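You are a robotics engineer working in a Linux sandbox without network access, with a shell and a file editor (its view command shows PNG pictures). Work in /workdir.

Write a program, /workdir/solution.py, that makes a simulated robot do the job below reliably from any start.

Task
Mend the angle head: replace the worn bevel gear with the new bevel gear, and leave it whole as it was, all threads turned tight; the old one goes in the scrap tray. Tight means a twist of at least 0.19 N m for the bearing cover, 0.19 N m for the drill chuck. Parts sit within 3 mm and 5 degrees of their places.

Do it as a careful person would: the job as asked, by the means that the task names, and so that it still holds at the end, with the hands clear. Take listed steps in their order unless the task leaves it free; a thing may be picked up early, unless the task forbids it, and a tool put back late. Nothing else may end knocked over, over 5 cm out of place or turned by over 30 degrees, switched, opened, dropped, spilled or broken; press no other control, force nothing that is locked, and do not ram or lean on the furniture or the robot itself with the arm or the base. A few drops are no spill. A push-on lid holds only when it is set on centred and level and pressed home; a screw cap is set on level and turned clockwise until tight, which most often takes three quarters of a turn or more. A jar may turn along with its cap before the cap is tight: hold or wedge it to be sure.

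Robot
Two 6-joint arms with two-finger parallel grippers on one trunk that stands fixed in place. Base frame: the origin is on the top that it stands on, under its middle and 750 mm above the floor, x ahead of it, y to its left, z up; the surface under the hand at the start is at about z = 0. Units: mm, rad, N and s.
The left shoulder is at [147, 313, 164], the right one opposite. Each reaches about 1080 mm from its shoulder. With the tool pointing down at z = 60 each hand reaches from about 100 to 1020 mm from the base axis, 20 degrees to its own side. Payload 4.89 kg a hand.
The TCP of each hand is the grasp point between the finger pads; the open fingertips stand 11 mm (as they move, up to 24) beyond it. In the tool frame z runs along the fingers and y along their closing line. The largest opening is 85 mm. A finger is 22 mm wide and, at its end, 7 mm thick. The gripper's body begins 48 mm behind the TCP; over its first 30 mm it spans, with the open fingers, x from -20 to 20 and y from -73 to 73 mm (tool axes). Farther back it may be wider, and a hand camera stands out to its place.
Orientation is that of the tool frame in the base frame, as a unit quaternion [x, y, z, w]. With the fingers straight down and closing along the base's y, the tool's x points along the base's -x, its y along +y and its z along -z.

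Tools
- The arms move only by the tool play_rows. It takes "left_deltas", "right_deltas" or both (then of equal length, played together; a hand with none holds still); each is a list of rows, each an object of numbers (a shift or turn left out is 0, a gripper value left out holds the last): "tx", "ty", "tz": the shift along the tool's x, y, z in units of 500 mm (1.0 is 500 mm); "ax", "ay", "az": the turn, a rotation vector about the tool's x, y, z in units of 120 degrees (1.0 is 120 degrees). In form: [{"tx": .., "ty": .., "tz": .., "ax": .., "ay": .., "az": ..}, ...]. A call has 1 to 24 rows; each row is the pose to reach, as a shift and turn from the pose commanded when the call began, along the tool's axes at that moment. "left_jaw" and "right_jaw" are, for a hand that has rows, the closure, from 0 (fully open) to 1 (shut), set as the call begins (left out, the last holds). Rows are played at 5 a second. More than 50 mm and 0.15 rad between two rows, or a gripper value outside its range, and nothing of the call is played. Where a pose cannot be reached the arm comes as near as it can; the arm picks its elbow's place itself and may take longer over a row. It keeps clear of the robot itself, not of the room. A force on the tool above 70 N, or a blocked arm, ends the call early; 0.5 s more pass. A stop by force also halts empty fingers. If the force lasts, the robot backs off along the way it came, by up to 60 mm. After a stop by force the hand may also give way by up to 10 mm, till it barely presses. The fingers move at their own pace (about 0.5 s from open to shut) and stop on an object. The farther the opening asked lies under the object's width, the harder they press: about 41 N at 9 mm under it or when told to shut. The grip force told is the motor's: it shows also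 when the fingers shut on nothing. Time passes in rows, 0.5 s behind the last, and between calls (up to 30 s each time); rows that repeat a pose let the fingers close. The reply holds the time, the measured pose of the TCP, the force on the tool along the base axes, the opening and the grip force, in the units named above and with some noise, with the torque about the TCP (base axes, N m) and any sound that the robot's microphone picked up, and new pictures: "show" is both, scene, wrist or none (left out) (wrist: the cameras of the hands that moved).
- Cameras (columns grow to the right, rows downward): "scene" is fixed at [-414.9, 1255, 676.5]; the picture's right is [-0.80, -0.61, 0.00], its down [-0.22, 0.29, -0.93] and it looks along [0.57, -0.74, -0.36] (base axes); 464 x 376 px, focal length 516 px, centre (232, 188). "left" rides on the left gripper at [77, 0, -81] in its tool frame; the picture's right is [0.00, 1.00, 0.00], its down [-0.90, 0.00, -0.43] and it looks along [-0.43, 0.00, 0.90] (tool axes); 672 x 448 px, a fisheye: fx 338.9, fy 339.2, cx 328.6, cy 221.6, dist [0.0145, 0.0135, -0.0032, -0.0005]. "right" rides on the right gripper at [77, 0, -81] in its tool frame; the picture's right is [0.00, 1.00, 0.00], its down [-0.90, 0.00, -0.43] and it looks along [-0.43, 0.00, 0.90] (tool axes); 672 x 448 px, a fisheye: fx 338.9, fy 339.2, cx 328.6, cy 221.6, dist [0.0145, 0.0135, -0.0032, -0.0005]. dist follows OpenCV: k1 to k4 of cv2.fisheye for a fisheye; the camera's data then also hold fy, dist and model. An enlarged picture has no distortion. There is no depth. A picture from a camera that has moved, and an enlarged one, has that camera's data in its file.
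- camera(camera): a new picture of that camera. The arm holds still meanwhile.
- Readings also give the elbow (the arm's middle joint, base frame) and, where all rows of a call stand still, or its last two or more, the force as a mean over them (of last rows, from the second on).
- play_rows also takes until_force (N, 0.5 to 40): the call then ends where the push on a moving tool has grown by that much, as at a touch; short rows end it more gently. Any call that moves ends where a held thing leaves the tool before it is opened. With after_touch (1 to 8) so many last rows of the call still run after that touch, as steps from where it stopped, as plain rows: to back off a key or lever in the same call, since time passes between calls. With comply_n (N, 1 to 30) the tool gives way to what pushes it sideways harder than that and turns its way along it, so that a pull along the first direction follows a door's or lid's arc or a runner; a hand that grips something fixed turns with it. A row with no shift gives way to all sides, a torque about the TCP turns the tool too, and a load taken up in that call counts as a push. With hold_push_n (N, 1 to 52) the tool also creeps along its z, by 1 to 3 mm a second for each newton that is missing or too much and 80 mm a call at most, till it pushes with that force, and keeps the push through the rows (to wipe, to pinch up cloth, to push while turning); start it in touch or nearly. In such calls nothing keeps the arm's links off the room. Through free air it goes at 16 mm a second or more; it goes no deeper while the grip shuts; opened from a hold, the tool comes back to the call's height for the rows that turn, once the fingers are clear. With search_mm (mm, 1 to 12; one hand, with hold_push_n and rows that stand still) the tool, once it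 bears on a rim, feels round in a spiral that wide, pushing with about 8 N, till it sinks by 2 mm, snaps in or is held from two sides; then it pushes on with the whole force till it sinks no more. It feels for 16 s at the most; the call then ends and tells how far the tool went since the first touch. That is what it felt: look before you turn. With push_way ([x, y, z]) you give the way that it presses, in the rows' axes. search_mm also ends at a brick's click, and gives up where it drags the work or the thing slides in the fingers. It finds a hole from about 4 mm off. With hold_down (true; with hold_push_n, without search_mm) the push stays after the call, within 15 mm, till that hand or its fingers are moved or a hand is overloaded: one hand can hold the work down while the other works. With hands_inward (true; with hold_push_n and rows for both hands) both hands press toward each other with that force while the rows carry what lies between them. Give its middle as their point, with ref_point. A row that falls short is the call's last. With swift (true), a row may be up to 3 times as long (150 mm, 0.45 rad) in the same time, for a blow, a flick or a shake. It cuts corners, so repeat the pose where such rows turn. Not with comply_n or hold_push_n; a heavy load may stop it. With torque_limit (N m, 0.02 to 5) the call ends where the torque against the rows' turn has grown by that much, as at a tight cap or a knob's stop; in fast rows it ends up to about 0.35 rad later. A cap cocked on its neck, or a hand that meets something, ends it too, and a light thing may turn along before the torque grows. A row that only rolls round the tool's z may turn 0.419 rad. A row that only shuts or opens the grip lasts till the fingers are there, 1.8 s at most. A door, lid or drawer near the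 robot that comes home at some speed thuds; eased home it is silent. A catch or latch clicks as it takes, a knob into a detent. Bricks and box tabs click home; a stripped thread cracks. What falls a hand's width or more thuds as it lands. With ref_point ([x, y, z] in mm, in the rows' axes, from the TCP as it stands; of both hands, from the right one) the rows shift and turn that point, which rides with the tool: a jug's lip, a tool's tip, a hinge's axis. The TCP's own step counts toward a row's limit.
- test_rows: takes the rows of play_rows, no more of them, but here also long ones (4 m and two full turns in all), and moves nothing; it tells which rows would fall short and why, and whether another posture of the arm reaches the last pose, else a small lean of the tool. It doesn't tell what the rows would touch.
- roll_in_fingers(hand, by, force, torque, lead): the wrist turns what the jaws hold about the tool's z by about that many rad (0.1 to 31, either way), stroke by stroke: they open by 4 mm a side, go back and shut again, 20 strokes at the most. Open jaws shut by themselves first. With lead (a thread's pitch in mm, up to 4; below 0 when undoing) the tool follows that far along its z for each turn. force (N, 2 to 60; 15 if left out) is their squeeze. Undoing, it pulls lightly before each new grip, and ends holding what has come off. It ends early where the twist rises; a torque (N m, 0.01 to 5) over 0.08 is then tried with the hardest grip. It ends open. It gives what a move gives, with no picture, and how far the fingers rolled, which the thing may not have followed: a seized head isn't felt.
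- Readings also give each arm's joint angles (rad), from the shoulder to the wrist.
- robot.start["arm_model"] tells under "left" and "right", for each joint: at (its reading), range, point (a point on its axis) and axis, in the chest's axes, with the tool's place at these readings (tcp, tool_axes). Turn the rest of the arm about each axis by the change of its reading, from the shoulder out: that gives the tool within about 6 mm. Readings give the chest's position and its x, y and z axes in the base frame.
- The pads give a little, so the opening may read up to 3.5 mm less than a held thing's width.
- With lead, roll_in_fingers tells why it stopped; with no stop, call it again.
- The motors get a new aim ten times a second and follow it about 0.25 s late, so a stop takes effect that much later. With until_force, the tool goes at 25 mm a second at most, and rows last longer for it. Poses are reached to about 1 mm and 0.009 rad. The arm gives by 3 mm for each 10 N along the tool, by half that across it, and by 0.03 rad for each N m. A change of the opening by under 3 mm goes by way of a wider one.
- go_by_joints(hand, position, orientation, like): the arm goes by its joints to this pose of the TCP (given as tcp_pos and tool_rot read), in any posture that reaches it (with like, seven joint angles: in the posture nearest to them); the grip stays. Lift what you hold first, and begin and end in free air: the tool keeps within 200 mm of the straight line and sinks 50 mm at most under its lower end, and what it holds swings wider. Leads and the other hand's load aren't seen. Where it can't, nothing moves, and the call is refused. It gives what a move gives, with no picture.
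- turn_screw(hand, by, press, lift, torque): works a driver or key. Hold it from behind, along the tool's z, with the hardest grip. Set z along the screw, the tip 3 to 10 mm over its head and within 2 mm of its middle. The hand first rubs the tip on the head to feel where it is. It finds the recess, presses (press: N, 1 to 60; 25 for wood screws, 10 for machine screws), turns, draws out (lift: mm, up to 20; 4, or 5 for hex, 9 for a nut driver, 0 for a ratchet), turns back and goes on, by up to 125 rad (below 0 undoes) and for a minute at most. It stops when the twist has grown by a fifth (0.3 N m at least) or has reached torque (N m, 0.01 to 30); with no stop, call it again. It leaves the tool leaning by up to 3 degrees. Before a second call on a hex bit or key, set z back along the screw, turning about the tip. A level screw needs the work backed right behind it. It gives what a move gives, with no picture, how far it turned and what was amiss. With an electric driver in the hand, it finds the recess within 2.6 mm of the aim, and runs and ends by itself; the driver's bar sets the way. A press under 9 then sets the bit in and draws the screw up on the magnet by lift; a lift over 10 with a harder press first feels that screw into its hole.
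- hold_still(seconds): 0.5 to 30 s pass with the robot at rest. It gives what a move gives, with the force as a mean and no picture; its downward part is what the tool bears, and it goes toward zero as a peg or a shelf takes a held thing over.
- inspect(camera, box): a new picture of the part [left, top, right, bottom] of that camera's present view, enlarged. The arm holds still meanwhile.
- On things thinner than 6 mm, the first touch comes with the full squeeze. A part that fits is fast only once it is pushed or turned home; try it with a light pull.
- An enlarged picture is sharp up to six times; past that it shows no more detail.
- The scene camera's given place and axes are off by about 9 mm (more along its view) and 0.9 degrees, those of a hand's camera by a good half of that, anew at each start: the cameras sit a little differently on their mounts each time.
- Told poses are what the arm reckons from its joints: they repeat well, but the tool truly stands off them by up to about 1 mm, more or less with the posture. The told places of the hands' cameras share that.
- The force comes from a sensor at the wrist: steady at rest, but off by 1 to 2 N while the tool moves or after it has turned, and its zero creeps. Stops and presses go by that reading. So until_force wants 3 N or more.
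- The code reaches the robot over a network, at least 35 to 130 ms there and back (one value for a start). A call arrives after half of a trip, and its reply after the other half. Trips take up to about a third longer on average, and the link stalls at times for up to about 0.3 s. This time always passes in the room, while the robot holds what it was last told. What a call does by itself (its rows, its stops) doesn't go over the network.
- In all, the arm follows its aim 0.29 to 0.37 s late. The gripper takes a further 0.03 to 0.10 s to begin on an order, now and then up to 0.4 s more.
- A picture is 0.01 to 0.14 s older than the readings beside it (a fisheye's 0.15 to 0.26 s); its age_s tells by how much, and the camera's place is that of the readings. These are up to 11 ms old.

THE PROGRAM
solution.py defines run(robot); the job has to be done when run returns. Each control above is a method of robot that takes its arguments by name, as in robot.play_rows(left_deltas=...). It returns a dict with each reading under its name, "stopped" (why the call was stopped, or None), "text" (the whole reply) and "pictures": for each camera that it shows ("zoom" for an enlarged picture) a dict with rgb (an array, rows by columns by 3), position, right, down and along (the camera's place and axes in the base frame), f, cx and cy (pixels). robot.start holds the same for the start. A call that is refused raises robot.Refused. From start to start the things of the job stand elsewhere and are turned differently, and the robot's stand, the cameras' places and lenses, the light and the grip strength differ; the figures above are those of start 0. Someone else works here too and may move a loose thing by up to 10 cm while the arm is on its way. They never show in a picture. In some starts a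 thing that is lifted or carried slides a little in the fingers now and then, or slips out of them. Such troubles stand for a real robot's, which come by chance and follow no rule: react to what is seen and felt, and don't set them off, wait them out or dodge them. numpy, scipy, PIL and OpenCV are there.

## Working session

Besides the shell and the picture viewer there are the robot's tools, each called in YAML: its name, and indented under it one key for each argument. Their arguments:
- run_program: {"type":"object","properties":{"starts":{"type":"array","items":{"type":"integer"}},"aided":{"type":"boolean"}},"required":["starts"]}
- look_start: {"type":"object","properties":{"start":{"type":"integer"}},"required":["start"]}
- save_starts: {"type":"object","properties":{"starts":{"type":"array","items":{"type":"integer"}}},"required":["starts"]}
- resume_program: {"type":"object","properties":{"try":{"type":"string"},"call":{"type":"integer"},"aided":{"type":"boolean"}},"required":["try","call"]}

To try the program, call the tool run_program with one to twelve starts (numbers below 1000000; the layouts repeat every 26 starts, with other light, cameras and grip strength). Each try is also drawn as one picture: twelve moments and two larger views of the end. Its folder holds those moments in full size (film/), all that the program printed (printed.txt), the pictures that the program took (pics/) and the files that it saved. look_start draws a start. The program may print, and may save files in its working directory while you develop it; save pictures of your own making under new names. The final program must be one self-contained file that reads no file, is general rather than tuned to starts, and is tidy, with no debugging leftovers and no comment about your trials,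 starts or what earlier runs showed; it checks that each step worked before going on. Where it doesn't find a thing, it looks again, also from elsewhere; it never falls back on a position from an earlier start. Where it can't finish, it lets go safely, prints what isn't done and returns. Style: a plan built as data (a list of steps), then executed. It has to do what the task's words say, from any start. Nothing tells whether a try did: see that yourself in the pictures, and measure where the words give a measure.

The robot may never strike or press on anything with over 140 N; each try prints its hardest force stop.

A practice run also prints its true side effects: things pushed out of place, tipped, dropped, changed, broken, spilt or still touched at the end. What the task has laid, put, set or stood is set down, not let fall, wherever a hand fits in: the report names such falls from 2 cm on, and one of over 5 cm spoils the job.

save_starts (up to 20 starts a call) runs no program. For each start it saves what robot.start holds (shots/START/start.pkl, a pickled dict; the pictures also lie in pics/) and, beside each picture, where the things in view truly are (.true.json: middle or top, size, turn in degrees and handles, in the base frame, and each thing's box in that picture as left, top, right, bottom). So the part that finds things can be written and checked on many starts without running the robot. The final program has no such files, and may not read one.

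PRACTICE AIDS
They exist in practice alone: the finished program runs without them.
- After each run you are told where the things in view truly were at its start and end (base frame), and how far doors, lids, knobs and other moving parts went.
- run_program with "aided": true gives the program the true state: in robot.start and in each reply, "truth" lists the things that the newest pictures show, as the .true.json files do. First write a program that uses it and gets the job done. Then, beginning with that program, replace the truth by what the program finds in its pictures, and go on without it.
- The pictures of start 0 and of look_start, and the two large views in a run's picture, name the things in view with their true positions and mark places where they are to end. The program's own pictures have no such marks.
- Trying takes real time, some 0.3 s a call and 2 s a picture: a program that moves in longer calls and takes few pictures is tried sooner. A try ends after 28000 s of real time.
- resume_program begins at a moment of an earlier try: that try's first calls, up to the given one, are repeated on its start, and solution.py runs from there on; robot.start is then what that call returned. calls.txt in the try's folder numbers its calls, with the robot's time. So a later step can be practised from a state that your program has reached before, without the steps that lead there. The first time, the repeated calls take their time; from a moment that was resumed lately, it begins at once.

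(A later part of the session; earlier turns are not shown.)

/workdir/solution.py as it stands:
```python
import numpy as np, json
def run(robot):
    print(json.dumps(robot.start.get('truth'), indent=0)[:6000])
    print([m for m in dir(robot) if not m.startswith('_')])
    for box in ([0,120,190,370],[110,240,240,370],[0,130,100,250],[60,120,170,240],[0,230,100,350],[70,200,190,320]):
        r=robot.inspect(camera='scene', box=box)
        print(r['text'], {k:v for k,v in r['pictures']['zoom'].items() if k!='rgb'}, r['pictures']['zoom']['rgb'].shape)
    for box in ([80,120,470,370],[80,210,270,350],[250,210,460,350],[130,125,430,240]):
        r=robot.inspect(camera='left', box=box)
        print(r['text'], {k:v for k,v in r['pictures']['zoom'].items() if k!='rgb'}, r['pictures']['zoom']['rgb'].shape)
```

View /workdir/view/leaf.png

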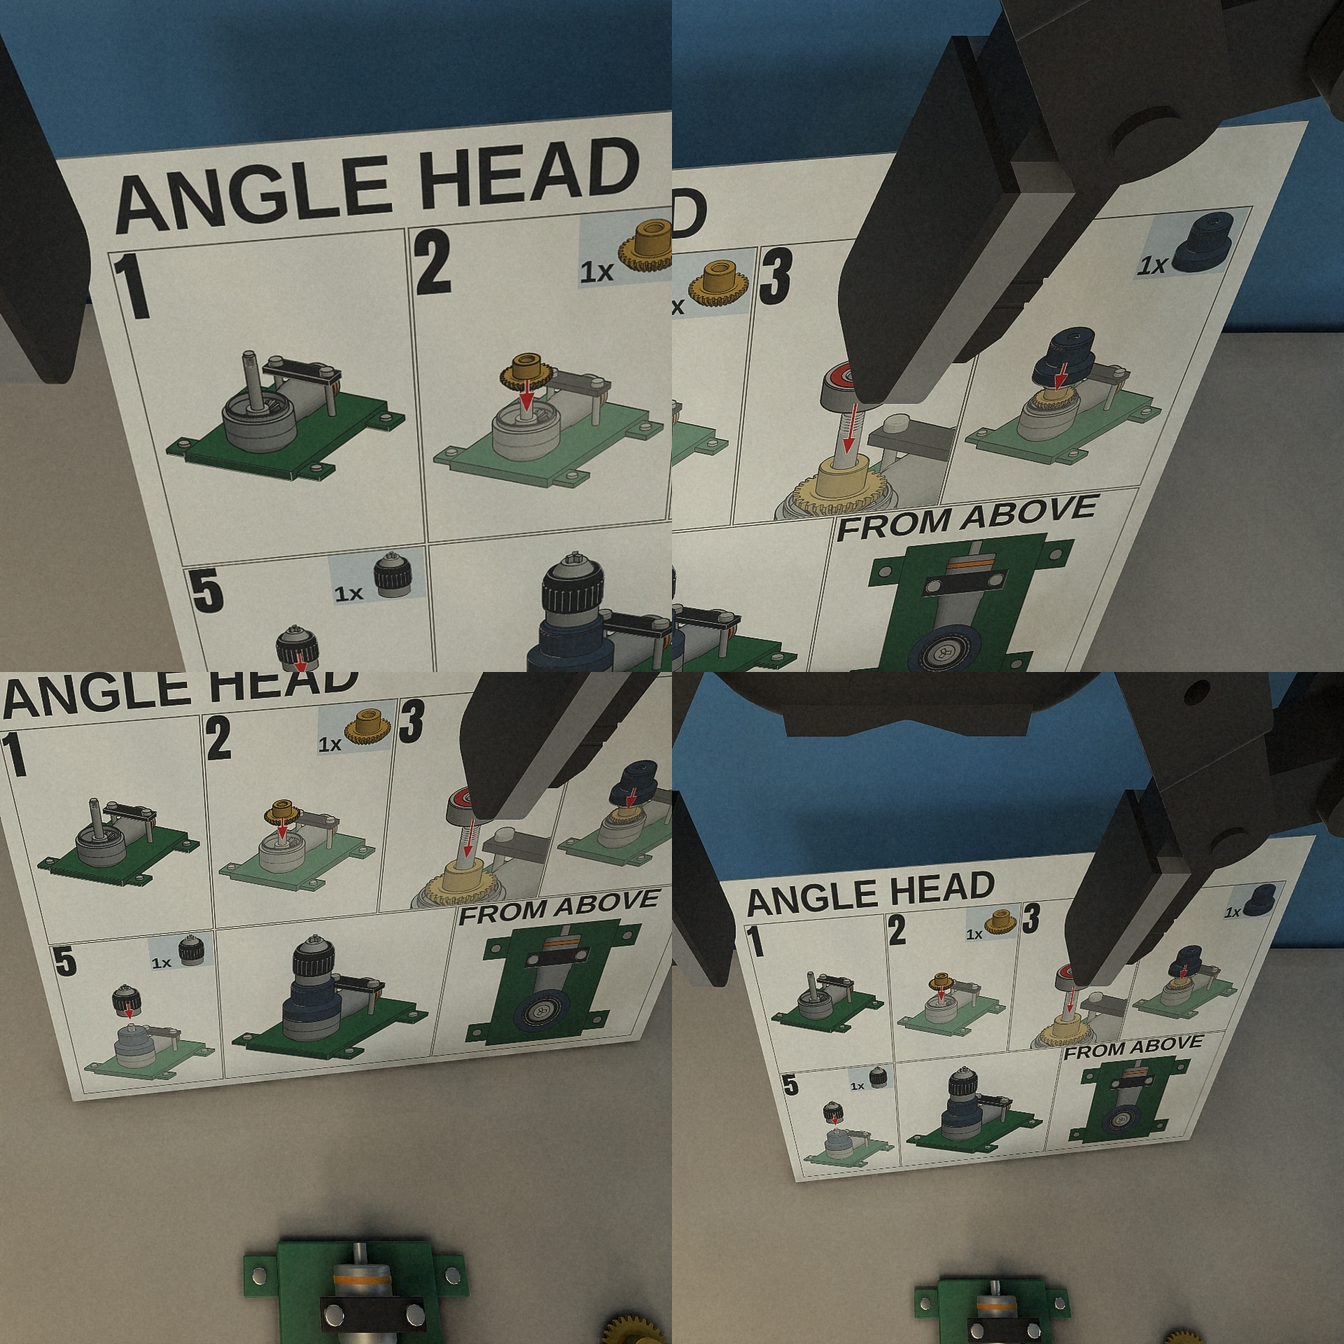

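View /workdir/runs/004_start2/film.png

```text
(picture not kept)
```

save_starts:
  starts: [26,27,28,40,41,47,49,66,67,73,92,118,1000,1001,1002,1003,50014,777777,123456,999999]

```text
shots/26: start.pkl, pics/000_scene.true.json, pics/000_right.true.json, pics/000_left.true.json
shots/27: start.pkl, pics/000_scene.true.json, pics/000_right.true.json, pics/000_left.true.json
shots/28: start.pkl, pics/000_scene.true.json, pics/000_right.true.json, pics/000_left.true.json
shots/40: start.pkl, pics/000_scene.true.json, pics/000_right.true.json, pics/000_left.true.json
start 41: the simulator could not run this start; take another
shots/47: start.pkl, pics/000_scene.true.json, pics/000_right.true.json, pics/000_left.true.json
shots/49: start.pkl, pics/000_scene.true.json, pics/000_right.true.json, pics/000_left.true.json
shots/66: start.pkl, pics/000_scene.true.json, pics/000_right.true.json, pics/000_left.true.json
start 67: the simulator could not run this start; take another
shots/73: start.pkl, pics/000_scene.true.json, pics/000_right.true.json, pics/000_left.true.json
shots/92: start.pkl, pics/000_scene.true.json, pics/000_right.true.json, pics/000_left.true.json
shots/118: start.pkl, pics/000_scene.true.json, pics/000_right.true.json, pics/000_left.true.json
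shots/1000: start.pkl, pics/000_scene.true.json, pics/000_right.true.json, pics/000_left.true.json
shots/1001: start.pkl, pics/000_scene.true.json, pics/000_right.true.json, pics/000_left.true.json
shots/1002: start.pkl, pics/000_scene.true.json, pics/000_right.true.json, pics/000_left.true.json
start 1003: the simulator could not run this start; take another
shots/50014: start.pkl, pics/000_scene.true.json, pics/000_right.true.json, pics/000_left.true.json
shots/777777: start.pkl, pics/000_scene.true.json, pics/000_right.true.json, pics/000_left.true.json
shots/123456: start.pkl, pics/000_scene.true.json, pics/000_right.true.json, pics/000_left.true.json
shots/999999: start.pkl, pics/000_scene.true.json, pics/000_right.true.json, pics/000_left.true.json
```

```bash
cd /workdir; python3 - <<'E'
import pickle, json, numpy as np, os
for s in sorted(map(int,os.listdir('shots')),key=lambda s:(s%26,s)):
    if not any(int(o)%26==s%26 and int(o)>25 for o in os.listdir('shots')): continue
    d=pickle.load(open(f'shots/{s}/start.pkl','rb'))
    T={}
    for c in ['scene','left','right']:
        for t in json.load(open(f'shots/{s}/pics/000_{c}.true.json'))['things']: T[t['name']]=t
    print(s%26,s,d['left_tcp_pos'],d['left_joint angles'][:2],d['right_tcp_pos'],[ (n[:6],t.get('centre',t.get('top'))[:2]) for n,t in T.items() if n in('new bevel gear','drill chuck','head scrap','leaflet')])
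E
```

```text
0 0 [519.9, 618.5, 399.3] [-0.679, -0.014] [474.7, 16.3, 408.9] [('new be', [216.0, 324.0]), ('drill ', [222.0, 460.0]), ('head s', [222.0, 70.0]), ('leafle', [465.0, 378.0])]
0 26 [481.2, 530.6, 376.1] [-0.571, -0.18] [468.6, 75.5, 389.4] [('new be', [216.0, 324.0]), ('drill ', [222.0, 460.0]), ('head s', [222.0, 70.0]), ('leafle', [465.0, 378.0])]
1 1 [268.9, 390.8, 343.2] [-0.552, -0.81] [388.5, 4.1, 355.9] [('new be', [235.0, 197.0]), ('drill ', [222.0, 360.0]), ('head s', [222.0, -30.0]), ('leafle', [469.0, 468.0])]
1 27 [211.9, 325.5, 377.5] [-0.288, -0.88] [382.9, 63.7, 406.9] [('new be', [235.0, 197.0]), ('drill ', [222.0, 360.0]), ('head s', [222.0, -30.0]), ('leafle', [469.0, 468.0])]
2 2 [399.1, 549.0, 413.0] [-0.742, -0.346] [388.8, 3.6, 367.8] [('new be', [264.0, 291.0]), ('drill ', [222.0, 460.0]), ('head s', [144.0, 135.0]), ('leafle', [536.0, 453.0])]
2 28 [445.3, 585.9, 426.0] [-0.733, -0.201] [468.3, 83.8, 298.5] [('new be', [264.0, 291.0]), ('drill ', [222.0, 460.0]), ('head s', [144.0, 135.0]), ('leafle', [536.0, 453.0])]
8 8 [426.4, 562.6, 418.1] [-0.719, -0.269] [388.4, 1.3, 382.0] [('new be', [207.0, 136.0]), ('drill ', [222.0, 460.0]), ('head s', [262.0, 315.0]), ('leafle', [546.0, 376.0])]
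8 123456 [350.7, 525.3, 402.6] [-0.798, -0.489] [385.1, 51.6, 320.5] [('new be', [207.0, 136.0]), ('drill ', [222.0, 460.0]), ('head s', [262.0, 315.0]), ('leafle', [546.0, 376.0])]
12 12 [473.8, 620.8, 341.7] [-0.749, -0.122] [386.5, 42.7, 407.8] [('new be', [261.0, 250.0]), ('drill ', [222.0, 460.0]), ('head s', [100.0, 202.0]), ('leafle', [480.0, 494.0])]
12 1000 [358.2, 522.9, 401.5] [-0.773, -0.473] [386.3, 47.2, 335.2] [('new be', [261.0, 250.0]), ('drill ', [222.0, 460.0]), ('head s', [100.0, 202.0]), ('leafle', [480.0, 494.0])]
13 13 [214.7, 323.8, 324.1] [-0.271, -0.927] [384.2, 55.9, 363.1] [('new be', [197.0, 89.0]), ('drill ', [222.0, 360.0]), ('head s', [130.0, 244.0]), ('leafle', [546.0, 372.0])]
13 1001 [347.3, 440.8, 327.7] [-0.557, -0.585] [471.8, 59.9, 387.3] [('new be', [197.0, 89.0]), ('drill ', [222.0, 360.0]), ('head s', [130.0, 244.0]), ('leafle', [546.0, 372.0])]
13 777777 [463.9, 507.6, 381.8] [-0.545, -0.234] [387.5, 24.3, 383.6] [('new be', [197.0, 89.0]), ('drill ', [222.0, 360.0]), ('head s', [130.0, 244.0]), ('leafle', [546.0, 372.0])]
13 999999 [134.6, 656.1, 458.1] [2.45, -1.203] [387.8, 13.8, 345.0] [('new be', [197.0, 89.0]), ('drill ', [222.0, 360.0]), ('head s', [130.0, 244.0])]
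14 14 [347.0, 844.4, 375.6] [-1.243, 0.009] [384.7, 54.7, 323.7] [('new be', [203.0, 316.0]), ('drill ', [222.0, 510.0]), ('head s', [286.0, 216.0]), ('leafle', [470.0, 629.0])]
14 40 [346.4, 845.9, 406.7] [-1.243, 0.021] [468.3, 81.8, 344.1] [('new be', [203.0, 316.0]), ('drill ', [222.0, 510.0]), ('head s', [286.0, 216.0]), ('leafle', [470.0, 629.0])]
14 66 [346.0, 842.3, 344.3] [-1.243, 0.0] [387.2, 22.4, 427.7] [('new be', [203.0, 316.0]), ('drill ', [222.0, 510.0]), ('head s', [286.0, 216.0]), ('leafle', [470.0, 629.0])]
14 92 [348.2, 850.8, 376.0] [-1.243, 0.023] [388.1, 9.7, 380.7] [('new be', [203.0, 316.0]), ('drill ', [222.0, 510.0]), ('head s', [286.0, 216.0]), ('leafle', [470.0, 629.0])]
14 118 [346.2, 842.6, 412.8] [-1.243, 0.014] [467.5, 83.2, 321.6] [('new be', [203.0, 316.0]), ('drill ', [222.0, 510.0]), ('head s', [286.0, 216.0]), ('leafle', [470.0, 629.0])]
14 1002 [347.1, 845.4, 409.3] [-1.243, 0.017] [383.3, 61.1, 341.4] [('new be', [203.0, 316.0]), ('drill ', [222.0, 510.0]), ('head s', [286.0, 216.0]), ('leafle', [470.0, 629.0])]
16 16 [347.2, 520.3, 357.5] [-0.792, -0.527] [381.7, 72.4, 402.0] [('new be', [288.0, 339.0]), ('drill ', [222.0, 460.0]), ('head s', [242.0, 195.0]), ('leafle', [511.0, 515.0])]
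16 50014 [392.3, 537.0, 355.6] [-0.73, -0.396] [382.1, 70.0, 425.9] [('new be', [288.0, 339.0]), ('drill ', [222.0, 460.0]), ('head s', [242.0, 195.0]), ('leafle', [511.0, 515.0])]
21 21 [165.5, 678.7, 330.6] [2.457, -1.513] [387.2, 26.5, 358.1] [('new be', [213.0, 152.0]), ('drill ', [222.0, 410.0]), ('head s', [112.0, 171.0])]
21 47 [507.6, 528.1, 396.4] [-0.532, -0.113] [381.1, 75.2, 359.0] [('new be', [213.0, 152.0]), ('drill ', [222.0, 410.0]), ('head s', [112.0, 171.0]), ('leafle', [512.0, 412.0])]
21 73 [167.1, 680.9, 330.3] [2.456, -1.515] [387.0, 30.1, 342.7] [('new be', [213.0, 152.0]), ('drill ', [222.0, 410.0]), ('head s', [112.0, 171.0])]
23 23 [496.1, 604.1, 416.6] [-0.686, -0.075] [388.1, 13.0, 377.4] [('new be', [244.0, 574.0]), ('drill ', [222.0, 460.0]), ('head s', [222.0, 70.0]), ('leafle', [540.0, 489.0])]
23 49 [392.3, 513.7, 356.1] [-0.674, -0.415] [474.0, 23.6, 400.7] [('new be', [243.0, 574.0]), ('drill ', [222.0, 460.0]), ('head s', [222.0, 70.0]), ('leafle', [540.0, 490.0])]
```

```bash
cd /workdir; cat > dev/lib0.py <<'E'
import numpy as np, json, math, pickle
from scipy.spatial.transform import Rotation as Rot
def down(yaw):
    """tool down, tool x (camera side) pointing to heading yaw"""
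    c,s=math.cos(yaw),math.sin(yaw)
    return np.array([[c,s,0],[s,-c,0],[0,0,-1.]])
def fk(model,q,chest=np.array([0,0,164.])):
    R=np.eye(3);t=np.zeros(3)
    for a,p,q0,q1 in zip(model['axis'],model['point'],model['at'],q):
        Rj=Rot.from_rotvec(np.array(a)*(q1-q0)).as_matrix();p=np.array(p)
        t=t+R@(p-Rj@p);R=R@Rj
    return R@np.array(model['tcp'])+t+chest, Rot.from_matrix(R@np.array(model['tool_axes']).T).as_matrix()
class B:
    def __init__(s,robot):
        s.r=robot;s.last=dict(robot.start);s.v=True
    def call(s,name,**k):
        r=getattr(s.r,name)(**k)
        s.last.update(r)
        if s.v and name not in('camera','inspect'):
            ex=[l for l in r['text'].split('\n') if not l.startswith(('left_','right_','chest','t:'))]
            h=k.get('hand') or ('left' if 'left_deltas' in k else 'right')
            L=s.last
            print(name,h[0],'t',L['t'],L[h+'_tcp_pos'],'yaw %.2f'%s.yaw(h),'F',L[h+'_force'],'T',L[h+'_ft_torque'],'w',L[h+'_width'],L[h+'_grip_force'],r.get('stopped'),ex)
        return r
    def pose(s,h): return np.array(s.last[h+'_tcp_pos'],float),Rot.from_quat(s.last[h+'_tool_rot']).as_matrix()
    def yaw(s,h):
        R=s.pose(h)[1];return math.atan2(R[1,0],R[0,0])
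    def rows(s,h,p,R=None,step=40,ast=0.14):
        p0,R0=s.pose(h)
        d=R0.T@(np.array(p,float)-p0);w=np.zeros(3) if R is None else Rot.from_matrix(R0.T@R).as_rotvec()
        n=max(1,math.ceil(np.linalg.norm(d)/step),math.ceil(np.linalg.norm(w)/ast))
        return [row(d*i/n,w*i/n) for i in range(1,n+1)]
    def move(s,h,p,R=None,step=40,jaw=None,hold=0,**k):
        for _ in range(5):
            rows=s.rows(h,p,R,step)
            if jaw is not None:k[h+'_jaw']=jaw
            r=s.call('play_rows',**{h+'_deltas':(rows+[rows[-1]]*hold)[:24]},**k)
            if len(rows)<=24 or r['stopped']:return r
    def jaw(s,h,j,n=1):
        return s.call('play_rows',**{h+'_deltas':[{'tx':0.}]*n,h+'_jaw':j})
    def test(s,h,pts,R=None):
        p0,R0=s.pose(h)
        w=np.zeros(3) if R is None else Rot.from_matrix(R0.T@R).as_rotvec()
        r=s.r.test_rows(**{h+'_deltas':[row(R0.T@(np.array(p)-p0),w) for p in pts]})
        print('TEST',h,pts,'->',r['text'],[k for k in r if k not in('text','pictures','stopped','truth')])
    def truth(s,n):
        for t in s.last.get('truth',[]):
            if t['name']==n:return t
def row(d,w=(0,0,0)):
    d=np.array(d)/500;w=np.array(w)/math.radians(120)
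    return dict(zip(('tx','ty','tz','ax','ay','az'),map(float,[*d,*w])))
def project(pic,P):
    P=np.atleast_2d(P)-pic['position'];x,y,z=P@pic['right'],P@pic['down'],P@pic['along']
    if 'dist' in pic:
        r=np.hypot(x,y)+1e-9;th=np.arctan2(r,z);k=pic['dist'];td=th*(1+k[0]*th**2+k[1]*th**4+k[2]*th**6+k[3]*th**8)
        return np.c_[pic['cx']+pic['f']*td*x/r,pic['cy']+pic['fy']*td*y/r]
    return np.c_[pic['cx']+pic['f']*x/z,pic['cy']+pic['f']*y/z]
def zoom(b,cam,P,half):
    pic=b.call('camera',camera=cam)['pictures'][cam]
    u=project(pic,np.array(P,float))[0];r=half*pic['f']/np.linalg.norm(np.array(P)-pic['position'])
    H,W=pic['rgb'].shape[:2]
    box=[int(max(0,u[0]-r)),int(max(0,u[1]-r)),int(min(W,u[0]+r)),int(min(H,u[1]+r))]
    return b.call('inspect',camera=cam,box=box)['pictures']['zoom']
E
cat > dev/e1.py <<'E'
def run(robot):
    b=B(robot)
    c=np.array(b.truth('drill chuck')['centre']);x,y=c[:2]
    pts=[[x,y,z] for z in (330,280,240,200,170,160,150,140,120,100,80,60,40)]
    for h in ('left','right'):
        for yaw in (math.pi,-math.pi/2,math.pi/2,0.1):
            print(yaw);b.test(h,pts,down(yaw))
    q=[1.3,-0.3,0,1.5,1.2,1.571,0]
    p,R=fk(robot.start['arm_model']['left'],q);print(p,R)
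    for q in ([2.3,-0.3,0,1.5,1.2,1.571,0],[1.6,-0.9,0,1.6,0.7,1.571,0],[0.8,-0.9,0,1.6,0.7,1.571,0]):
        p,R=fk(robot.start['arm_model']['left'],q);print(p)
        try:
            r=b.call('go_by_joints',hand='left',position=p.tolist(),orientation=Rot.from_matrix(R).as_quat().tolist(),like=q);print(r['text'])
            b.call('camera',camera='scene')
        except robot.Refused as e: print('REF',e)
E
cat dev/lib0.py dev/e1.py > solution.py
```

```text
(no output)
```

run_program:
  starts: [2,14]
  aided: true

```text
start 2: the program ran to its end; ended at 12 s after 14 calls; force stops 0; side effects: none; picture: runs/006_start2/film.png
truly, at the start (base frame, mm): new bevel gear middle [264.0, 291.0, 12.0], turned 176.0 degrees; bearing cover middle [222.0, 460.0, 66.0], turned -90.0 degrees; drill chuck middle [222.0, 460.0, 116.0], turned -90.0 degrees; head scrap top [144.0, 135.0, 4.0], turned -98.0 degrees; leaflet middle [536.0, 453.0, 133.0], turned -84.0 degrees
truly, at the end (base frame, mm): new bevel gear middle [264.0, 291.0, 12.0], turned 176.0 degrees; bearing cover middle [222.0, 460.0, 66.0], turned -90.0 degrees; drill chuck middle [222.0, 460.0, 116.0], turned -90.0 degrees; head scrap top [144.0, 135.0, 4.0], turned -98.0 degrees
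6.27320394  255.85973383  470.03589144]
go_by_joints l t 4.8 [-266.2, 256.4, 470.0] yaw 0.84 F [1.3, -0.5, -3.1] T [-0.05, 0.19, -0.14] w 85.3 0.1 None []
t: 4.8
left_tcp_pos: [-266.2, 256.4, 470.0]
left_tool_rot: [0.913, 0.409, 0.001, 0.002]
left_force: [1.3, -0.5, -3.1]
left_ft_torque: [-0.05, 0.19, -0.14]
left_width: 85.3
left_grip_force: 0.1
left_joint angles: [2.304, -0.3, 0.0, 1.499, 1.199, 1.574, 0.005]
left_elbow: [139.0, 518.0, 570.1]
right_tcp_pos: [388.8, 3.6, 367.7]
right_tool_rot: [0.001, 1.0, 0.0, 0.001]
right_force: [0.0, -0.6, 0.1]
right_ft_torque: [0.06, 0.0, 0.01]
right_width: 85.3
right_grip_force: 0.0
right_joint angles: [0.658, 0.065, 0.0, 1.45, 1.517, 1.571, 0.66]
right_elbow: [77.1, -397.9, 588.0]
chest position: [0.1, 0.2, 163.9]
chest axes: [[1.0, -0.0001, 0.0], [0.0001, 1.0, 0.0], [0.0, 0.0, 1.0]]
[-74.47924851 404.3022798  485.97497333]
go_by_joints l t 10.4 [-74.0, 404.2, 485.8] yaw 1.55 F [0.4, -0.6, -2.6] T [-0.01, 0.07, -0.09] w 85.3 0.1 None []
t: 10.4
left_tcp_pos: [-74.0, 404.2, 485.8]
left_tool_rot: [0.716, 0.698, 0.0, 0.0]
left_force: [0.4, -0.6, -2.6]
left_ft_torque: [-0.01, 0.07, -0.09]
left_width: 85.3
left_grip_force: 0.1
left_joint angles: [1.323, -0.613, 0.0, 1.599, 4.128, -1.571, 2.868]
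left_elbow: [-6.9, 655.0, 512.0]
right_tcp_pos: [388.9, 3.6, 367.7]
right_tool_rot: [0.001, 1.0, 0.0, 0.001]
right_force: [0.0, 0.2, 0.0]
right_ft_torque: [-0.04, 0.01, 0.0]
right_width: 85.3
right_grip_force: 0.1
right_joint angles: [0.658, 0.065, 0.0, 1.45, 1.517, 1.571, 0.66]
right_elbow: [77.1, -397.9, 588.0]
chest position: [0.1, 0.2, 163.9]
chest axes: [[1.0, 0.0, -0.0001], [0.0, 1.0, 0.0], [0.0001, 0.0, 1.0]]
[-22.43173951 312.593785   485.97497333]
go_by_joints l t 12.2 [-21.5, 312.6, 485.8] yaw 2.34 F [0.1, 0.2, -1.6] T [-0.08, 0.05, -0.06] w 85.3 0.0 None []
t: 12.2
left_tcp_pos: [-21.5, 312.6, 485.8]
left_tool_rot: [0.388, 0.922, 0.0, -0.002]
left_force: [0.1, 0.2, -1.6]
left_ft_torque: [-0.08, 0.05, -0.06]
left_width: 85.3
left_grip_force: 0.0
left_joint angles: [0.724, -0.557, 0.0, 1.583, 4.166, -1.569, 3.068]
left_elbow: [-113.1, 564.1, 525.0]
right_tcp_pos: [388.8, 3.5, 367.7]
right_tool_rot: [0.001, 1.0, 0.0, 0.001]
right_force: [0.0, -0.4, -0.2]
right_ft_torque: [0.05, 0.0, 0.01]
right_width: 85.3
right_grip_force: 0.1
right_joint angles: [0.658, 0.065, 0.0, 1.45, 1.517, 1.571, 0.66]
right_elbow: [77.1, -397.9, 588.0]
chest position: [0.1, 0.1, 163.9]
chest axes: [[1.0, 0.0, 0.0], [0.0, 1.0, 0.0], [0.0, 0.0, 1.0]]

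start 14: the program ran to its end; ended at 14 s after 14 calls; force stops 0; side effects: none; picture: runs/006_start14/film.png
truly, at the start (base frame, mm): new bevel gear middle [203.0, 316.0, 12.0], turned -1.0 degrees; bearing cover middle [222.0, 510.0, 66.0], turned -90.0 degrees; drill chuck middle [222.0, 510.0, 116.0], turned -90.0 degrees; head scrap top [286.0, 216.0, 4.0], turned 8.0 degrees; scrap tray middle [286.0, 216.0, 14.0], turned 8.0 degrees; leaflet middle [470.0, 629.0, 133.0], turned -94.0 degrees
truly, at the end (base frame, mm): new bevel gear middle [203.0, 316.0, 12.0], turned -1.0 degrees; bearing cover middle [222.0, 510.0, 66.0], turned -90.0 degrees; drill chuck middle [222.0, 510.0, 116.0], turned -90.0 degrees; head scrap top [286.0, 216.0, 4.0], turned 8.0 degrees; scrap tray middle [286.0, 216.0, 14.0], turned 8.0 degrees
973e-01]]
[-266.21340682  255.96923581  470.01870125]
go_by_joints l t 6.6 [-265.7, 256.3, 469.9] yaw 0.84 F [5.9, 1.7, -0.5] T [-0.49, 0.68, 0.15] w 85.1 0.0 None []
t: 6.6
left_tcp_pos: [-265.7, 256.3, 469.9]
left_tool_rot: [0.913, 0.408, 0.0, 0.001]
left_force: [5.9, 1.7, -0.5]
left_ft_torque: [-0.49, 0.68, 0.15]
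left_width: 85.1
left_grip_force: 0.0
left_joint angles: [2.3, -0.3, 0.0, 1.501, 1.199, 1.573, 0.0]
left_elbow: [138.9, 518.9, 570.0]
right_tcp_pos: [384.7, 55.0, 323.7]
right_tool_rot: [0.001, 1.0, 0.0, 0.0]
right_force: [0.0, -0.3, -0.2]
right_ft_torque: [0.05, -0.01, 0.0]
right_width: 85.1
right_grip_force: 0.0
right_joint angles: [0.737, 0.161, 0.0, 1.456, 1.616, 1.571, 0.737]
right_elbow: [105.0, -369.3, 583.9]
chest position: [0.1, 0.0, 163.9]
chest axes: [[1.0, 0.0, 0.0], [0.0, 1.0, 0.0], [0.0, 0.0, 1.0]]
[-74.45623269 404.39806043 485.98014774]
go_by_joints l t 11.6 [-74.7, 404.2, 485.9] yaw 1.55 F [4.2, 1.5, -0.1] T [-0.43, 0.48, 0.11] w 85.1 0.2 None []
t: 11.6
left_tcp_pos: [-74.7, 404.2, 485.9]
left_tool_rot: [0.716, 0.698, -0.002, 0.001]
left_force: [4.2, 1.5, -0.1]
left_ft_torque: [-0.43, 0.48, 0.11]
left_width: 85.1
left_grip_force: 0.2
left_joint angles: [1.351, -0.607, 0.0, 1.597, 4.135, -1.569, 2.897]
left_elbow: [-0.0, 655.1, 513.0]
right_tcp_pos: [384.6, 55.0, 323.8]
right_tool_rot: [0.0, 1.0, 0.0, 0.0]
right_force: [-0.1, 0.0, -0.1]
right_ft_torque: [-0.01, -0.02, 0.01]
right_width: 85.1
right_grip_force: 0.0
right_joint angles: [0.737, 0.161, 0.0, 1.456, 1.616, 1.571, 0.737]
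right_elbow: [105.0, -369.3, 583.9]
chest position: [0.1, 0.0, 163.9]
chest axes: [[1.0, 0.0, 0.0], [0.0, 1.0, 0.0], [0.0, 0.0, 1.0]]
[-22.48441304 312.67702654 485.98014774]
go_by_joints l t 13.5 [-22.1, 313.0, 486.2] yaw 2.34 F [1.9, 0.8, -0.4] T [-0.24, 0.22, 0.07] w 85.1 0.1 None []
t: 13.5
left_tcp_pos: [-22.1, 313.0, 486.2]
left_tool_rot: [0.392, 0.92, -0.001, -0.001]
left_force: [1.9, 0.8, -0.4]
left_ft_torque: [-0.24, 0.22, 0.07]
left_width: 85.1
left_grip_force: 0.1
left_joint angles: [0.738, -0.555, 0.0, 1.583, 4.166, -1.569, 3.075]
left_elbow: [-109.8, 565.1, 525.0]
right_tcp_pos: [384.7, 54.9, 323.7]
right_tool_rot: [0.0, 1.0, 0.0, 0.0]
right_force: [0.0, -0.1, 0.0]
right_ft_torque: [0.01, -0.01, 0.01]
right_width: 85.1
right_grip_force: 0.1
right_joint angles: [0.737, 0.161, 0.0, 1.456, 1.616, 1.571, 0.737]
right_elbow: [105.0, -369.3, 583.9]
chest position: [0.1, 0.0, 163.9]
chest axes: [[1.0, 0.0, 0.0], [0.0, 1.0, 0.0], [0.0, 0.0, 1.0]]
```

```bash
cd /workdir; grep -h -A0 TEST runs/006_start2/printed.txt | sed 's/\[\[.*\]\] ->//' | cut -c1-900; echo; grep -h TEST runs/006_start14/printed.txt | sed 's/\[\[.*\]\] ->//'| cut -c1-900
```

```text
TEST left  left hand would fall short: row 1, 2, 3, 4, 5, 6, 7, 8, 9, 10, 11, 12, 13 (row 1: the arm would meet the robot's body; short by 7.0 mm and 0.0 rad; no clear posture reaches the last pose from here; it does with the tool turned by [0.0, 0.262, 0.0] rad about the base axes) ['left hand would fall short']
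--
TEST left  left hand would fall short: row 1, 2, 3, 4, 5, 6, 7, 8, 9, 10, 11, 12, 13 (row 1: the arm would meet the robot's body; short by 6.0 mm and 0.035 rad; no clear posture reaches the last pose from here; it does with the tool turned by [0.0, 0.262, 0.0] rad about the base axes) ['left hand would fall short']
--
TEST left  left hand would fall short: row 1, 2, 3, 4, 5, 6, 7, 8, 9, 10, 11, 12, 13 (row 1: the arm would meet the robot's body; short by 6.0 mm and 0.035 rad; no clear posture reaches the last pose from here; it does with the tool turned by [0.0, 0.262, 0.0] rad about the base axes) ['left hand would fall short']
--
TEST left  left hand would fall short: row 1, 2, 3, 4, 5, 6, 7, 8, 9, 10, 11, 12, 13 (row 1: joint 6 at its end (1 is at the shoulder); short by 65.0 mm and 0.908 rad; no clear posture reaches the last pose from here; it does with the tool turned by [0.262, 0.017, 0.0] rad about the base axes) ['left hand would fall short']
--
TEST right  right hand would fall short: row 1, 2, 3, 4, 5, 9, 10, 11, 12, 13 (row 1: joint 3 at its end (1 is at the shoulder); short by 94.0 mm and 0.0 rad; no clear posture reaches the last pose from here) ['right hand would fall short']
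--
TEST right  right hand would fall short: row 1, 2, 3, 4, 5, 10, 11, 12, 13 (row 1: joint 3 at its end (1 is at the shoulder); short by 92.0 mm and 0.297 rad; no clear posture reaches the last pose from here) ['right hand would fall short']
--
TEST right  right hand would fall short: row 1, 2, 3, 4, 5, 12, 13 (row 1: joint 3 at its end (1 is at the shoulder); short by 93.0 mm and 0.297 rad; no clear posture reaches the last pose from here) ['right hand would fall short']
--
TEST right  right hand would fall short: row 1, 2, 3, 4, 5, 6, 7, 8, 9, 10, 11, 12, 13 (row 1: joint 6 at its end (1 is at the shoulder); short by 171.0 mm and 1.065 rad; no clear posture reaches the last pose from here; it does with the tool turned by [0.332, 0.401, 0.0] rad about the base axes) ['right hand would fall short']

TEST left  left hand would fall short: row 4, 5, 6, 7, 8, 9, 10, 11, 12, 13 (row 4: the arm would meet the robot's body; short by 39.0 mm and 0.0 rad; no clear posture reaches the last pose from here; it does with the tool turned by [-0.192, 0.192, 0.0] rad about the base axes) ['left hand would fall short']
TEST left  left hand would fall short: row 4, 5, 6, 7, 8, 9, 10, 11, 12, 13 (row 4: the arm would meet the robot's body; short by 39.0 mm and 0.0 rad; no clear posture reaches the last pose from here; it does with the tool turned by [0.0, 0.262, 0.0] rad about the base axes) ['left hand would fall short']
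TEST left  left hand would fall short: row 4, 5, 6, 7, 8, 9, 10, 11, 12, 13 (row 4: the arm would meet the robot's body; short by 39.0 mm and 0.0 rad; no clear posture reaches the last pose from here; it does with the tool turned by [0.0, 0.262, 0.0] rad about the base axes) ['left hand would fall short']
TEST left  left hand would fall short: row 1, 2, 3, 4, 5, 6, 7, 8, 9, 10, 11, 12, 13 (row 1: joint 6 at its end (1 is at the shoulder); short by 146.0 mm and 1.239 rad; no clear posture reaches the last pose from here; it does with the tool turned by [0.262, 0.017, 0.0] rad about the base axes) ['left hand would fall short']
TEST right  right hand would fall short: row 1, 2, 3, 4, 5, 6, 7, 8, 9, 10, 11, 12, 13 (row 1: the arm would meet the other arm; short by 242.0 mm and 0.0 rad; no clear posture reaches the last pose from here) ['right hand would fall short']
TEST right  right hand would fall short: row 1, 2, 3, 4, 5, 6, 7, 8, 9, 10, 11, 12, 13 (row 1: the arm would meet the other arm; short by 242.0 mm and 0.785 rad; no clear posture reaches the last pose from here) ['right hand would fall short']
TEST right  right hand would fall short: row 1, 2, 3, 4, 5, 6, 7, 8, 9, 10, 11, 12, 13 (row 1: the arm would meet the other arm; short by 242.0 mm and 0.785 rad; no clear posture reaches the last pose from here) ['right hand would fall short']
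TEST right  right hand would fall short: row 1, 2, 3, 4, 5, 6, 7, 8, 9, 10, 11, 12, 13 (row 1: the arm would meet the other arm; short by 242.0 mm and 1.518 rad; no clear posture reaches the last pose from here) ['right hand would fall short']
```

```bash
cd /workdir; cat > dev/e2.py <<'E'
def park(b):
    q=[2.1,0.0,0,1.5,1.5,1.571,0]
    p,R=fk(b.r.start['arm_model']['left'],q)
    b.call('go_by_joints',hand='left',position=p.tolist(),orientation=Rot.from_matrix(R).as_quat().tolist(),like=q)
def tr(b):
    b.call('camera',camera='right')
    for t in b.last['truth']:
        if t['name'] not in('leaflet','head scrap','scrap tray'):print('   ',t)
def run(robot):
    b=B(robot);h='right'
    c=np.array(b.truth('drill chuck')['centre']);x,y=c[:2]
    park(b)
    R=down(-math.pi/2)
    b.move(h,[x,y-100,260],R)
    Rt=Rot.from_rotvec([0.7,0,0]).as_matrix()@R
    b.move(h,[x,y-80,110],Rt)
    zoom(b,h,[x,y,80],75)
    zoom(b,h,[x,y,116],35)
    zoom(b,h,[x,y,60],35)
    b.move(h,[x,y-80,190],R)
    b.move(h,[x,y,190],R)
    zoom(b,h,[x,y,116],45)
    b.move(h,[x,y,128],R,step=15)
    b.move(h,[x,y,128],R,step=15)
    for i in range(6):
        r=b.call('roll_in_fingers',hand=h,by=-3.14,force=30,torque=0.6,lead=-1.5)
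        tr(b)
        if b.last['right_grip_force']>5:break
    b.move(h,[x,y,190],step=10)
    tr(b)
E
cat dev/lib0.py dev/e2.py > solution.py
```

```text
(no output)
```

run_program:
  starts: [1]
  aided: true

```text
start 1: the program ran to its end; ended at 163 s after 29 calls; force stops 0; side effects: none; picture: runs/007_start1/film.png
truly, at the start (base frame, mm): new bevel gear middle [235.0, 197.0, 12.0], turned -127.0 degrees; bearing cover middle [222.0, 360.0, 66.0], turned -90.0 degrees; drill chuck middle [222.0, 360.0, 116.0], turned -90.0 degrees; head scrap top [222.0, -30.0, 4.0], turned -92.0 degrees; leaflet middle [469.0, 468.0, 133.0], turned -74.0 degrees; scrap tray middle [222.0, -30.0, 14.0], turned -92.0 degrees
truly, at the end (base frame, mm): new bevel gear middle [235.0, 197.0, 12.0], turned -127.0 degrees; bearing cover middle [222.0, 360.0, 66.0], turned -90.0 degrees; drill chuck middle [222.0, 360.0, 119.0], turned -91.0 degrees; head scrap top [222.0, -30.0, 4.0], turned -92.0 degrees; leaflet middle [469.0, 468.0, 133.0], turned -74.0 degrees; scrap tray middle [222.0, -30.0, 14.0], turned -92.0 degrees
name': 'drill chuck', 'centre': [222.0, 360.0, 118.0], 'size': [37.0, 37.0, 55.0], 'yaw': 89.0, 'tilt': 0, 'foot_top_z': [90.0, 145.0]}
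roll_in_fingers r t 112.8 [222.0, 359.5, 130.9] yaw -1.58 F [0.1, 3.3, -1.9] T [-0.46, 0.1, 0.09] w 54.8 0.1 None ['fingers rolled: -3.142', 'strokes: 3']
    {'name': 'new bevel gear', 'centre': [235.0, 197.0, 12.0], 'size': [41.0, 41.0, 23.0], 'yaw': -127.0, 'tilt': 0, 'foot_top_z': [0.0, 23.0]}
    {'name': 'bearing cover', 'centre': [222.0, 360.0, 66.0], 'size': [56.0, 56.0, 41.0], 'yaw': -90.0, 'tilt': 0, 'foot_top_z': [45.0, 86.0]}
    {'name': 'drill chuck', 'centre': [222.0, 360.0, 118.0], 'size': [37.0, 37.0, 55.0], 'yaw': -91.0, 'tilt': 0, 'foot_top_z': [91.0, 146.0]}
roll_in_fingers r t 136.6 [221.7, 360.7, 131.8] yaw -1.58 F [1.2, 2.8, -1.2] T [-0.38, 0.25, 0.07] w 54.8 0.1 None ['fingers rolled: -3.142', 'strokes: 3']
    {'name': 'new bevel gear', 'centre': [235.0, 197.0, 12.0], 'size': [41.0, 41.0, 23.0], 'yaw': -127.0, 'tilt': 0, 'foot_top_z': [0.0, 23.0]}
    {'name': 'bearing cover', 'centre': [222.0, 360.0, 66.0], 'size': [56.0, 56.0, 41.0], 'yaw': -90.0, 'tilt': 0, 'foot_top_z': [45.0, 86.0]}
    {'name': 'drill chuck', 'centre': [222.0, 360.0, 119.0], 'size': [37.0, 37.0, 55.0], 'yaw': 89.0, 'tilt': 0, 'foot_top_z': [91.0, 146.0]}
roll_in_fingers r t 160.4 [221.5, 360.5, 133.0] yaw -1.58 F [0.5, 4.1, -1.4] T [-0.57, 0.15, 0.06] w 55.2 0.0 None ['fingers rolled: -3.142', 'strokes: 3']
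    {'name': 'new bevel gear', 'centre': [235.0, 197.0, 12.0], 'size': [41.0, 41.0, 23.0], 'yaw': -127.0, 'tilt': 0, 'foot_top_z': [0.0, 23.0]}
    {'name': 'bearing cover', 'centre': [222.0, 360.0, 66.0], 'size': [56.0, 56.0, 41.0], 'yaw': -90.0, 'tilt': 0, 'foot_top_z': [45.0, 86.0]}
    {'name': 'drill chuck', 'centre': [222.0, 360.0, 119.0], 'size': [37.0, 37.0, 55.0], 'yaw': -91.0, 'tilt': 0, 'foot_top_z': [92.0, 147.0]}
play_rows r t 162.6 [221.9, 359.9, 189.6] yaw -1.58 F [0.4, 3.6, -2.1] T [-0.49, 0.14, 0.06] w 55.2 0.1 None ["right joints allow a turn about the tool's z of: [3.316, -2.618]"]
    {'name': 'new bevel gear', 'centre': [235.0, 197.0, 12.0], 'size': [41.0, 41.0, 23.0], 'yaw': -127.0, 'tilt': 0, 'foot_top_z': [0.0, 23.0]}
    {'name': 'bearing cover', 'centre': [222.0, 360.0, 66.0], 'size': [56.0, 56.0, 41.0], 'yaw': -90.0, 'tilt': 0, 'foot_top_z': [45.0, 86.0]}
    {'name': 'drill chuck', 'centre': [222.0, 360.0, 119.0], 'size': [37.0, 37.0, 55.0], 'yaw': -91.0, 'tilt': 0, 'foot_top_z': [92.0, 147.0]}
```

```bash
cd /workdir; cat > dev/mont.py <<'E'
import sys,cv2,numpy as np,glob,os
# usage: mont.py out cols size files...
out,cols,size=sys.argv[1],int(sys.argv[2]),int(sys.argv[3])
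ims=[]
for f in sys.argv[4:]:
    im=cv2.imread(f);h,w=im.shape[:2];k=size/max(h,w)
    im=cv2.resize(im,(int(w*k),int(h*k)),interpolation=cv2.INTER_AREA)
    ims.append((im,f))
H=max(i.shape[0] for i,_ in ims)
T=[]
for im,f in ims:
    t=np.zeros((H,size,3),np.uint8);t[:im.shape[0],:im.shape[1]]=im
    lab=os.path.basename(f)[:-4]
    if 'start' in f: lab=f.split('start')[1].split('/')[0]+':'+lab
    cv2.putText(t,lab,(3,14),0,0.45,(0,255,255),1);T.append(t)
while len(T)%cols:T.append(np.zeros_like(T[0]))
cv2.imwrite(f'/workdir/view/{out}.png',np.vstack([np.hstack(T[i:i+cols]) for i in range(0,len(T),cols)]))
E
grep -v "name'" runs/007_start1/printed.txt | cut -c1-260; python3 dev/mont.py a 2 672 runs/007_start1/pics/*zoom.png
```

```text
go_by_joints l t 4.6 [-304.1, 64.7, 375.0] yaw 1.04 F [6.7, -0.7, -4.0] T [0.09, 0.94, -0.07] w 85.2 0.1 None []
play_rows r t 7.8 [221.4, 260.2, 260.0] yaw -1.57 F [1.1, 3.6, -1.6] T [-0.47, 0.23, 0.05] w 85.2 0.2 None ["right joints allow a turn about the tool's z of: [3.491, -2.618]"]
play_rows r t 9.8 [221.7, 280.7, 109.6] yaw -1.57 F [2.0, 3.2, -0.9] T [-0.16, 0.28, 0.26] w 85.2 0.1 None ["right joints allow a turn about the tool's z of: [3.491, -2.618]"]
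play_rows r t 12.7 [222.1, 279.7, 191.0] yaw -1.57 F [0.0, 3.0, -2.5] T [-0.38, 0.08, 0.05] w 85.2 0.0 None ["right joints allow a turn about the tool's z of: [3.491, -2.618]"]
play_rows r t 14.1 [221.4, 359.8, 188.8] yaw -1.57 F [1.0, 3.3, -2.8] T [-0.44, 0.23, 0.06] w 85.2 0.1 None ["right joints allow a turn about the tool's z of: [3.316, -2.618]"]
play_rows r t 16.2 [222.2, 360.0, 128.5] yaw -1.57 F [0.9, 3.0, -2.0] T [-0.4, 0.2, 0.09] w 85.2 0.1 None ["right joints allow a turn about the tool's z of: [3.316, -2.618]"]
play_rows r t 17.2 [221.9, 360.3, 127.7] yaw -1.57 F [1.1, 3.4, -1.9] T [-0.46, 0.25, 0.08] w 85.2 0.1 None ["right joints allow a turn about the tool's z of: [3.316, -2.618]"]
roll_in_fingers r t 41.4 [222.1, 360.6, 128.3] yaw -1.57 F [0.7, 2.9, -2.4] T [-0.39, 0.17, 0.07] w 54.8 0.0 None ['fingers rolled: -3.142', 'strokes: 3']
roll_in_fingers r t 65.2 [221.9, 360.5, 129.0] yaw -1.57 F [0.7, 3.7, -2.1] T [-0.49, 0.19, 0.08] w 54.8 0.1 None ['fingers rolled: -3.142', 'strokes: 3']
roll_in_fingers r t 88.7 [221.8, 360.3, 130.0] yaw -1.58 F [1.2, 3.1, -1.9] T [-0.42, 0.26, 0.06] w 54.8 0.0 None ['fingers rolled: -3.142', 'strokes: 3']
roll_in_fingers r t 112.8 [222.0, 359.5, 130.9] yaw -1.58 F [0.1, 3.3, -1.9] T [-0.46, 0.1, 0.09] w 54.8 0.1 None ['fingers rolled: -3.142', 'strokes: 3']
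roll_in_fingers r t 136.6 [221.7, 360.7, 131.8] yaw -1.58 F [1.2, 2.8, -1.2] T [-0.38, 0.25, 0.07] w 54.8 0.1 None ['fingers rolled: -3.142', 'strokes: 3']
roll_in_fingers r t 160.4 [221.5, 360.5, 133.0] yaw -1.58 F [0.5, 4.1, -1.4] T [-0.57, 0.15, 0.06] w 55.2 0.0 None ['fingers rolled: -3.142', 'strokes: 3']
play_rows r t 162.6 [221.9, 359.9, 189.6] yaw -1.58 F [0.4, 3.6, -2.1] T [-0.49, 0.14, 0.06] w 55.2 0.1 None ["right joints allow a turn about the tool's z of: [3.316, -2.618]"]
```

View /workdir/view/a.png

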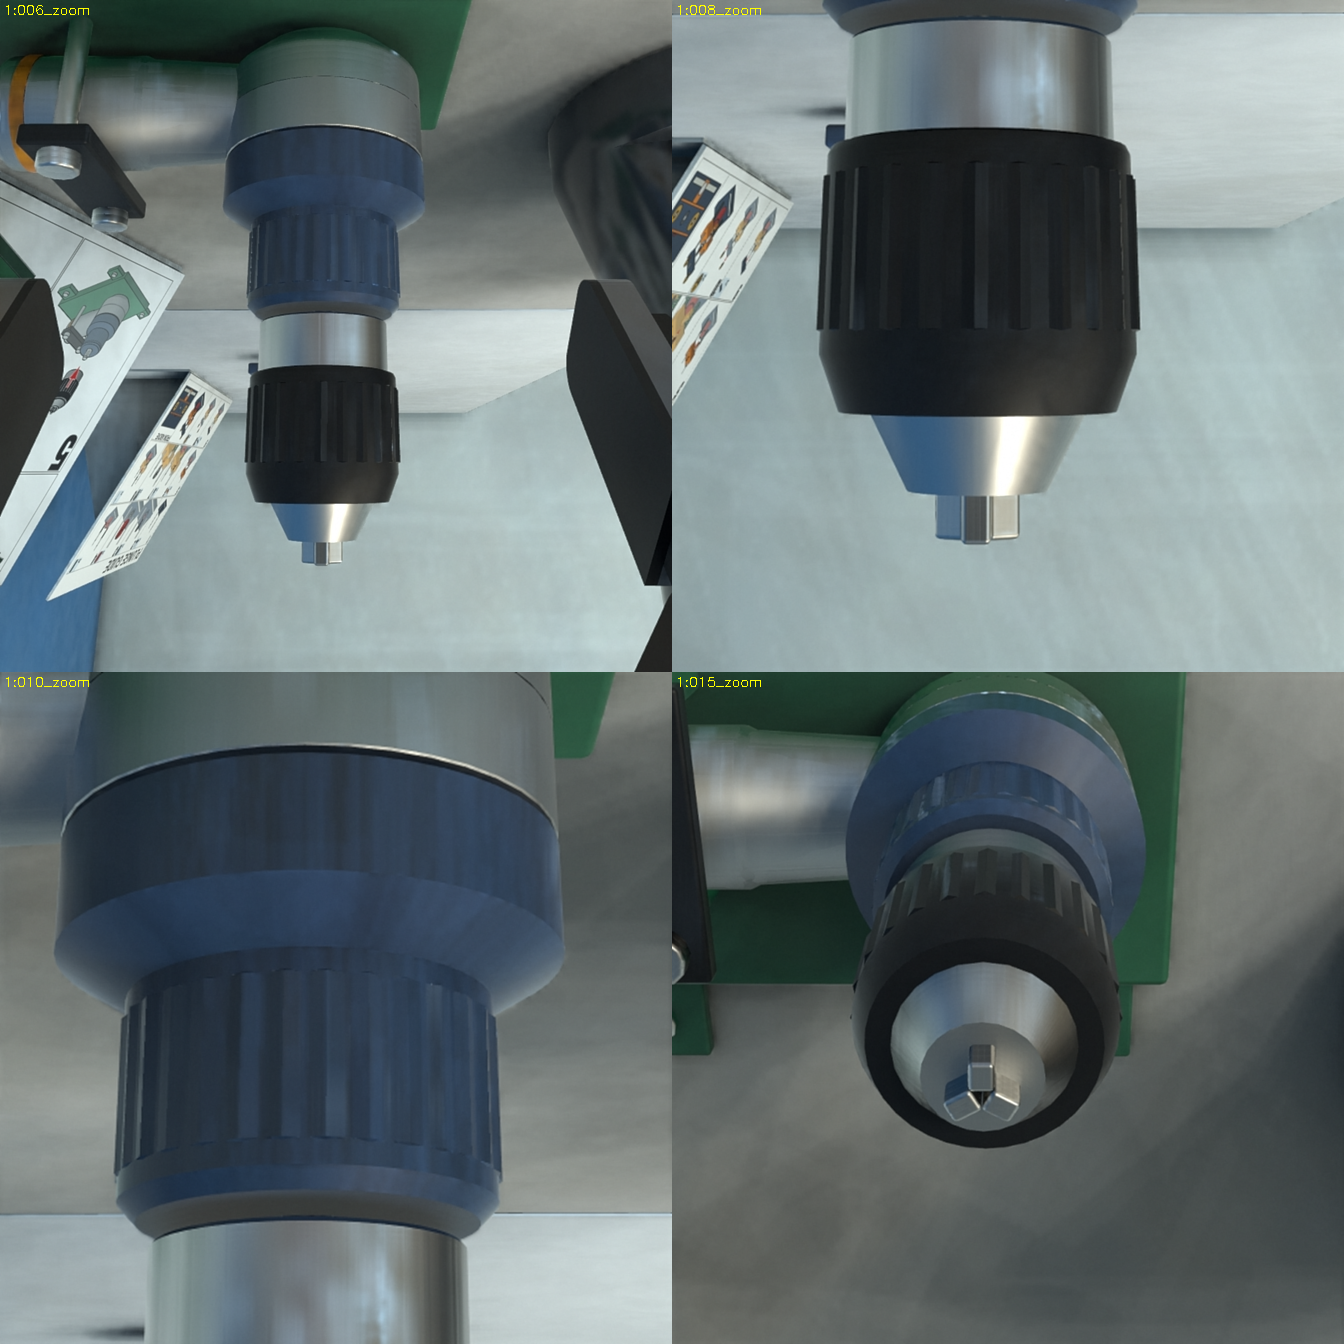

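```bash
cd /workdir; tail -4 runs/007_start1/calls.txt; cat >> dev/lib0.py <<'E'
def park(b):
    q=[2.1,0.0,0,1.5,1.5,1.571,0]
    p,R=fk(b.r.start['arm_model']['left'],q)
    b.call('go_by_joints',hand='left',position=p.tolist(),orientation=Rot.from_matrix(R).as_quat().tolist(),like=q)
def tr(b,pic=True):
    if pic:b.call('camera',camera='right')
    print('     ',' | '.join('%s %s y%d t%s z%s s%s'%(t['name'],t['centre'][:2],t['yaw'],t['tilt'],t['foot_top_z'],t['size'][0]) for t in b.last['truth'] if t['name'] not in('leaflet','head scrap','scrap tray') and 'centre' in t))
E
cat > dev/e3.py <<'E'
def run(robot):
    b=B(robot);h='right';x,y=222,360
    R=down(-math.pi/2)
    def undo(lead):
        for i in range(10):
            r=b.call('roll_in_fingers',hand=h,by=-6.28,force=30,torque=0.6,lead=-lead)
            tr(b,False)
            if b.last['right_grip_force']>5:break
    undo(1.0)
    z=b.pose(h)[0][2]
    b.move(h,[x,y,z+40],step=10);tr(b)
    foot=b.truth('drill chuck')['foot_top_z'][0];dz=b.pose(h)[0][2]-foot
    b.move(h,[330,100,z+40]);b.move(h,[330,100,dz+10]);b.move(h,[330,100,dz-5],step=2,until_force=5)
    b.jaw(h,0.2);b.move(h,[330,100,150]);b.move(h,[x,y,150],R);zoom(b,h,[x,y,86],35)
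    b.move(h,[x,y,88],R,step=15);b.move(h,[x,y,88],R,step=15)
    undo(1.5)
    z=b.pose(h)[0][2]
    b.move(h,[x,y,z+75],step=10);tr(b)
    foot=b.truth('bearing cover')['foot_top_z'][0];dz=b.pose(h)[0][2]-foot
    b.move(h,[130,130,z+75]);b.move(h,[130,130,dz+10]);b.move(h,[130,130,dz-5],step=2,until_force=5)
    b.jaw(h,0.);b.move(h,[130,130,150]);b.move(h,[x,y,150],R);zoom(b,h,[x,y,66],40)
    Rt=Rot.from_rotvec([0.7,0,0]).as_matrix()@R
    b.move(h,[x,y-50,90],Rt)
    zoom(b,h,[x,y,66],42);tr(b)
E
cat dev/lib0.py dev/e3.py > solution.py
```

```text
26 160.4 s roll_in_fingers
27 160.6 s camera
28 162.6 s play_rows
29 162.7 s camera
```

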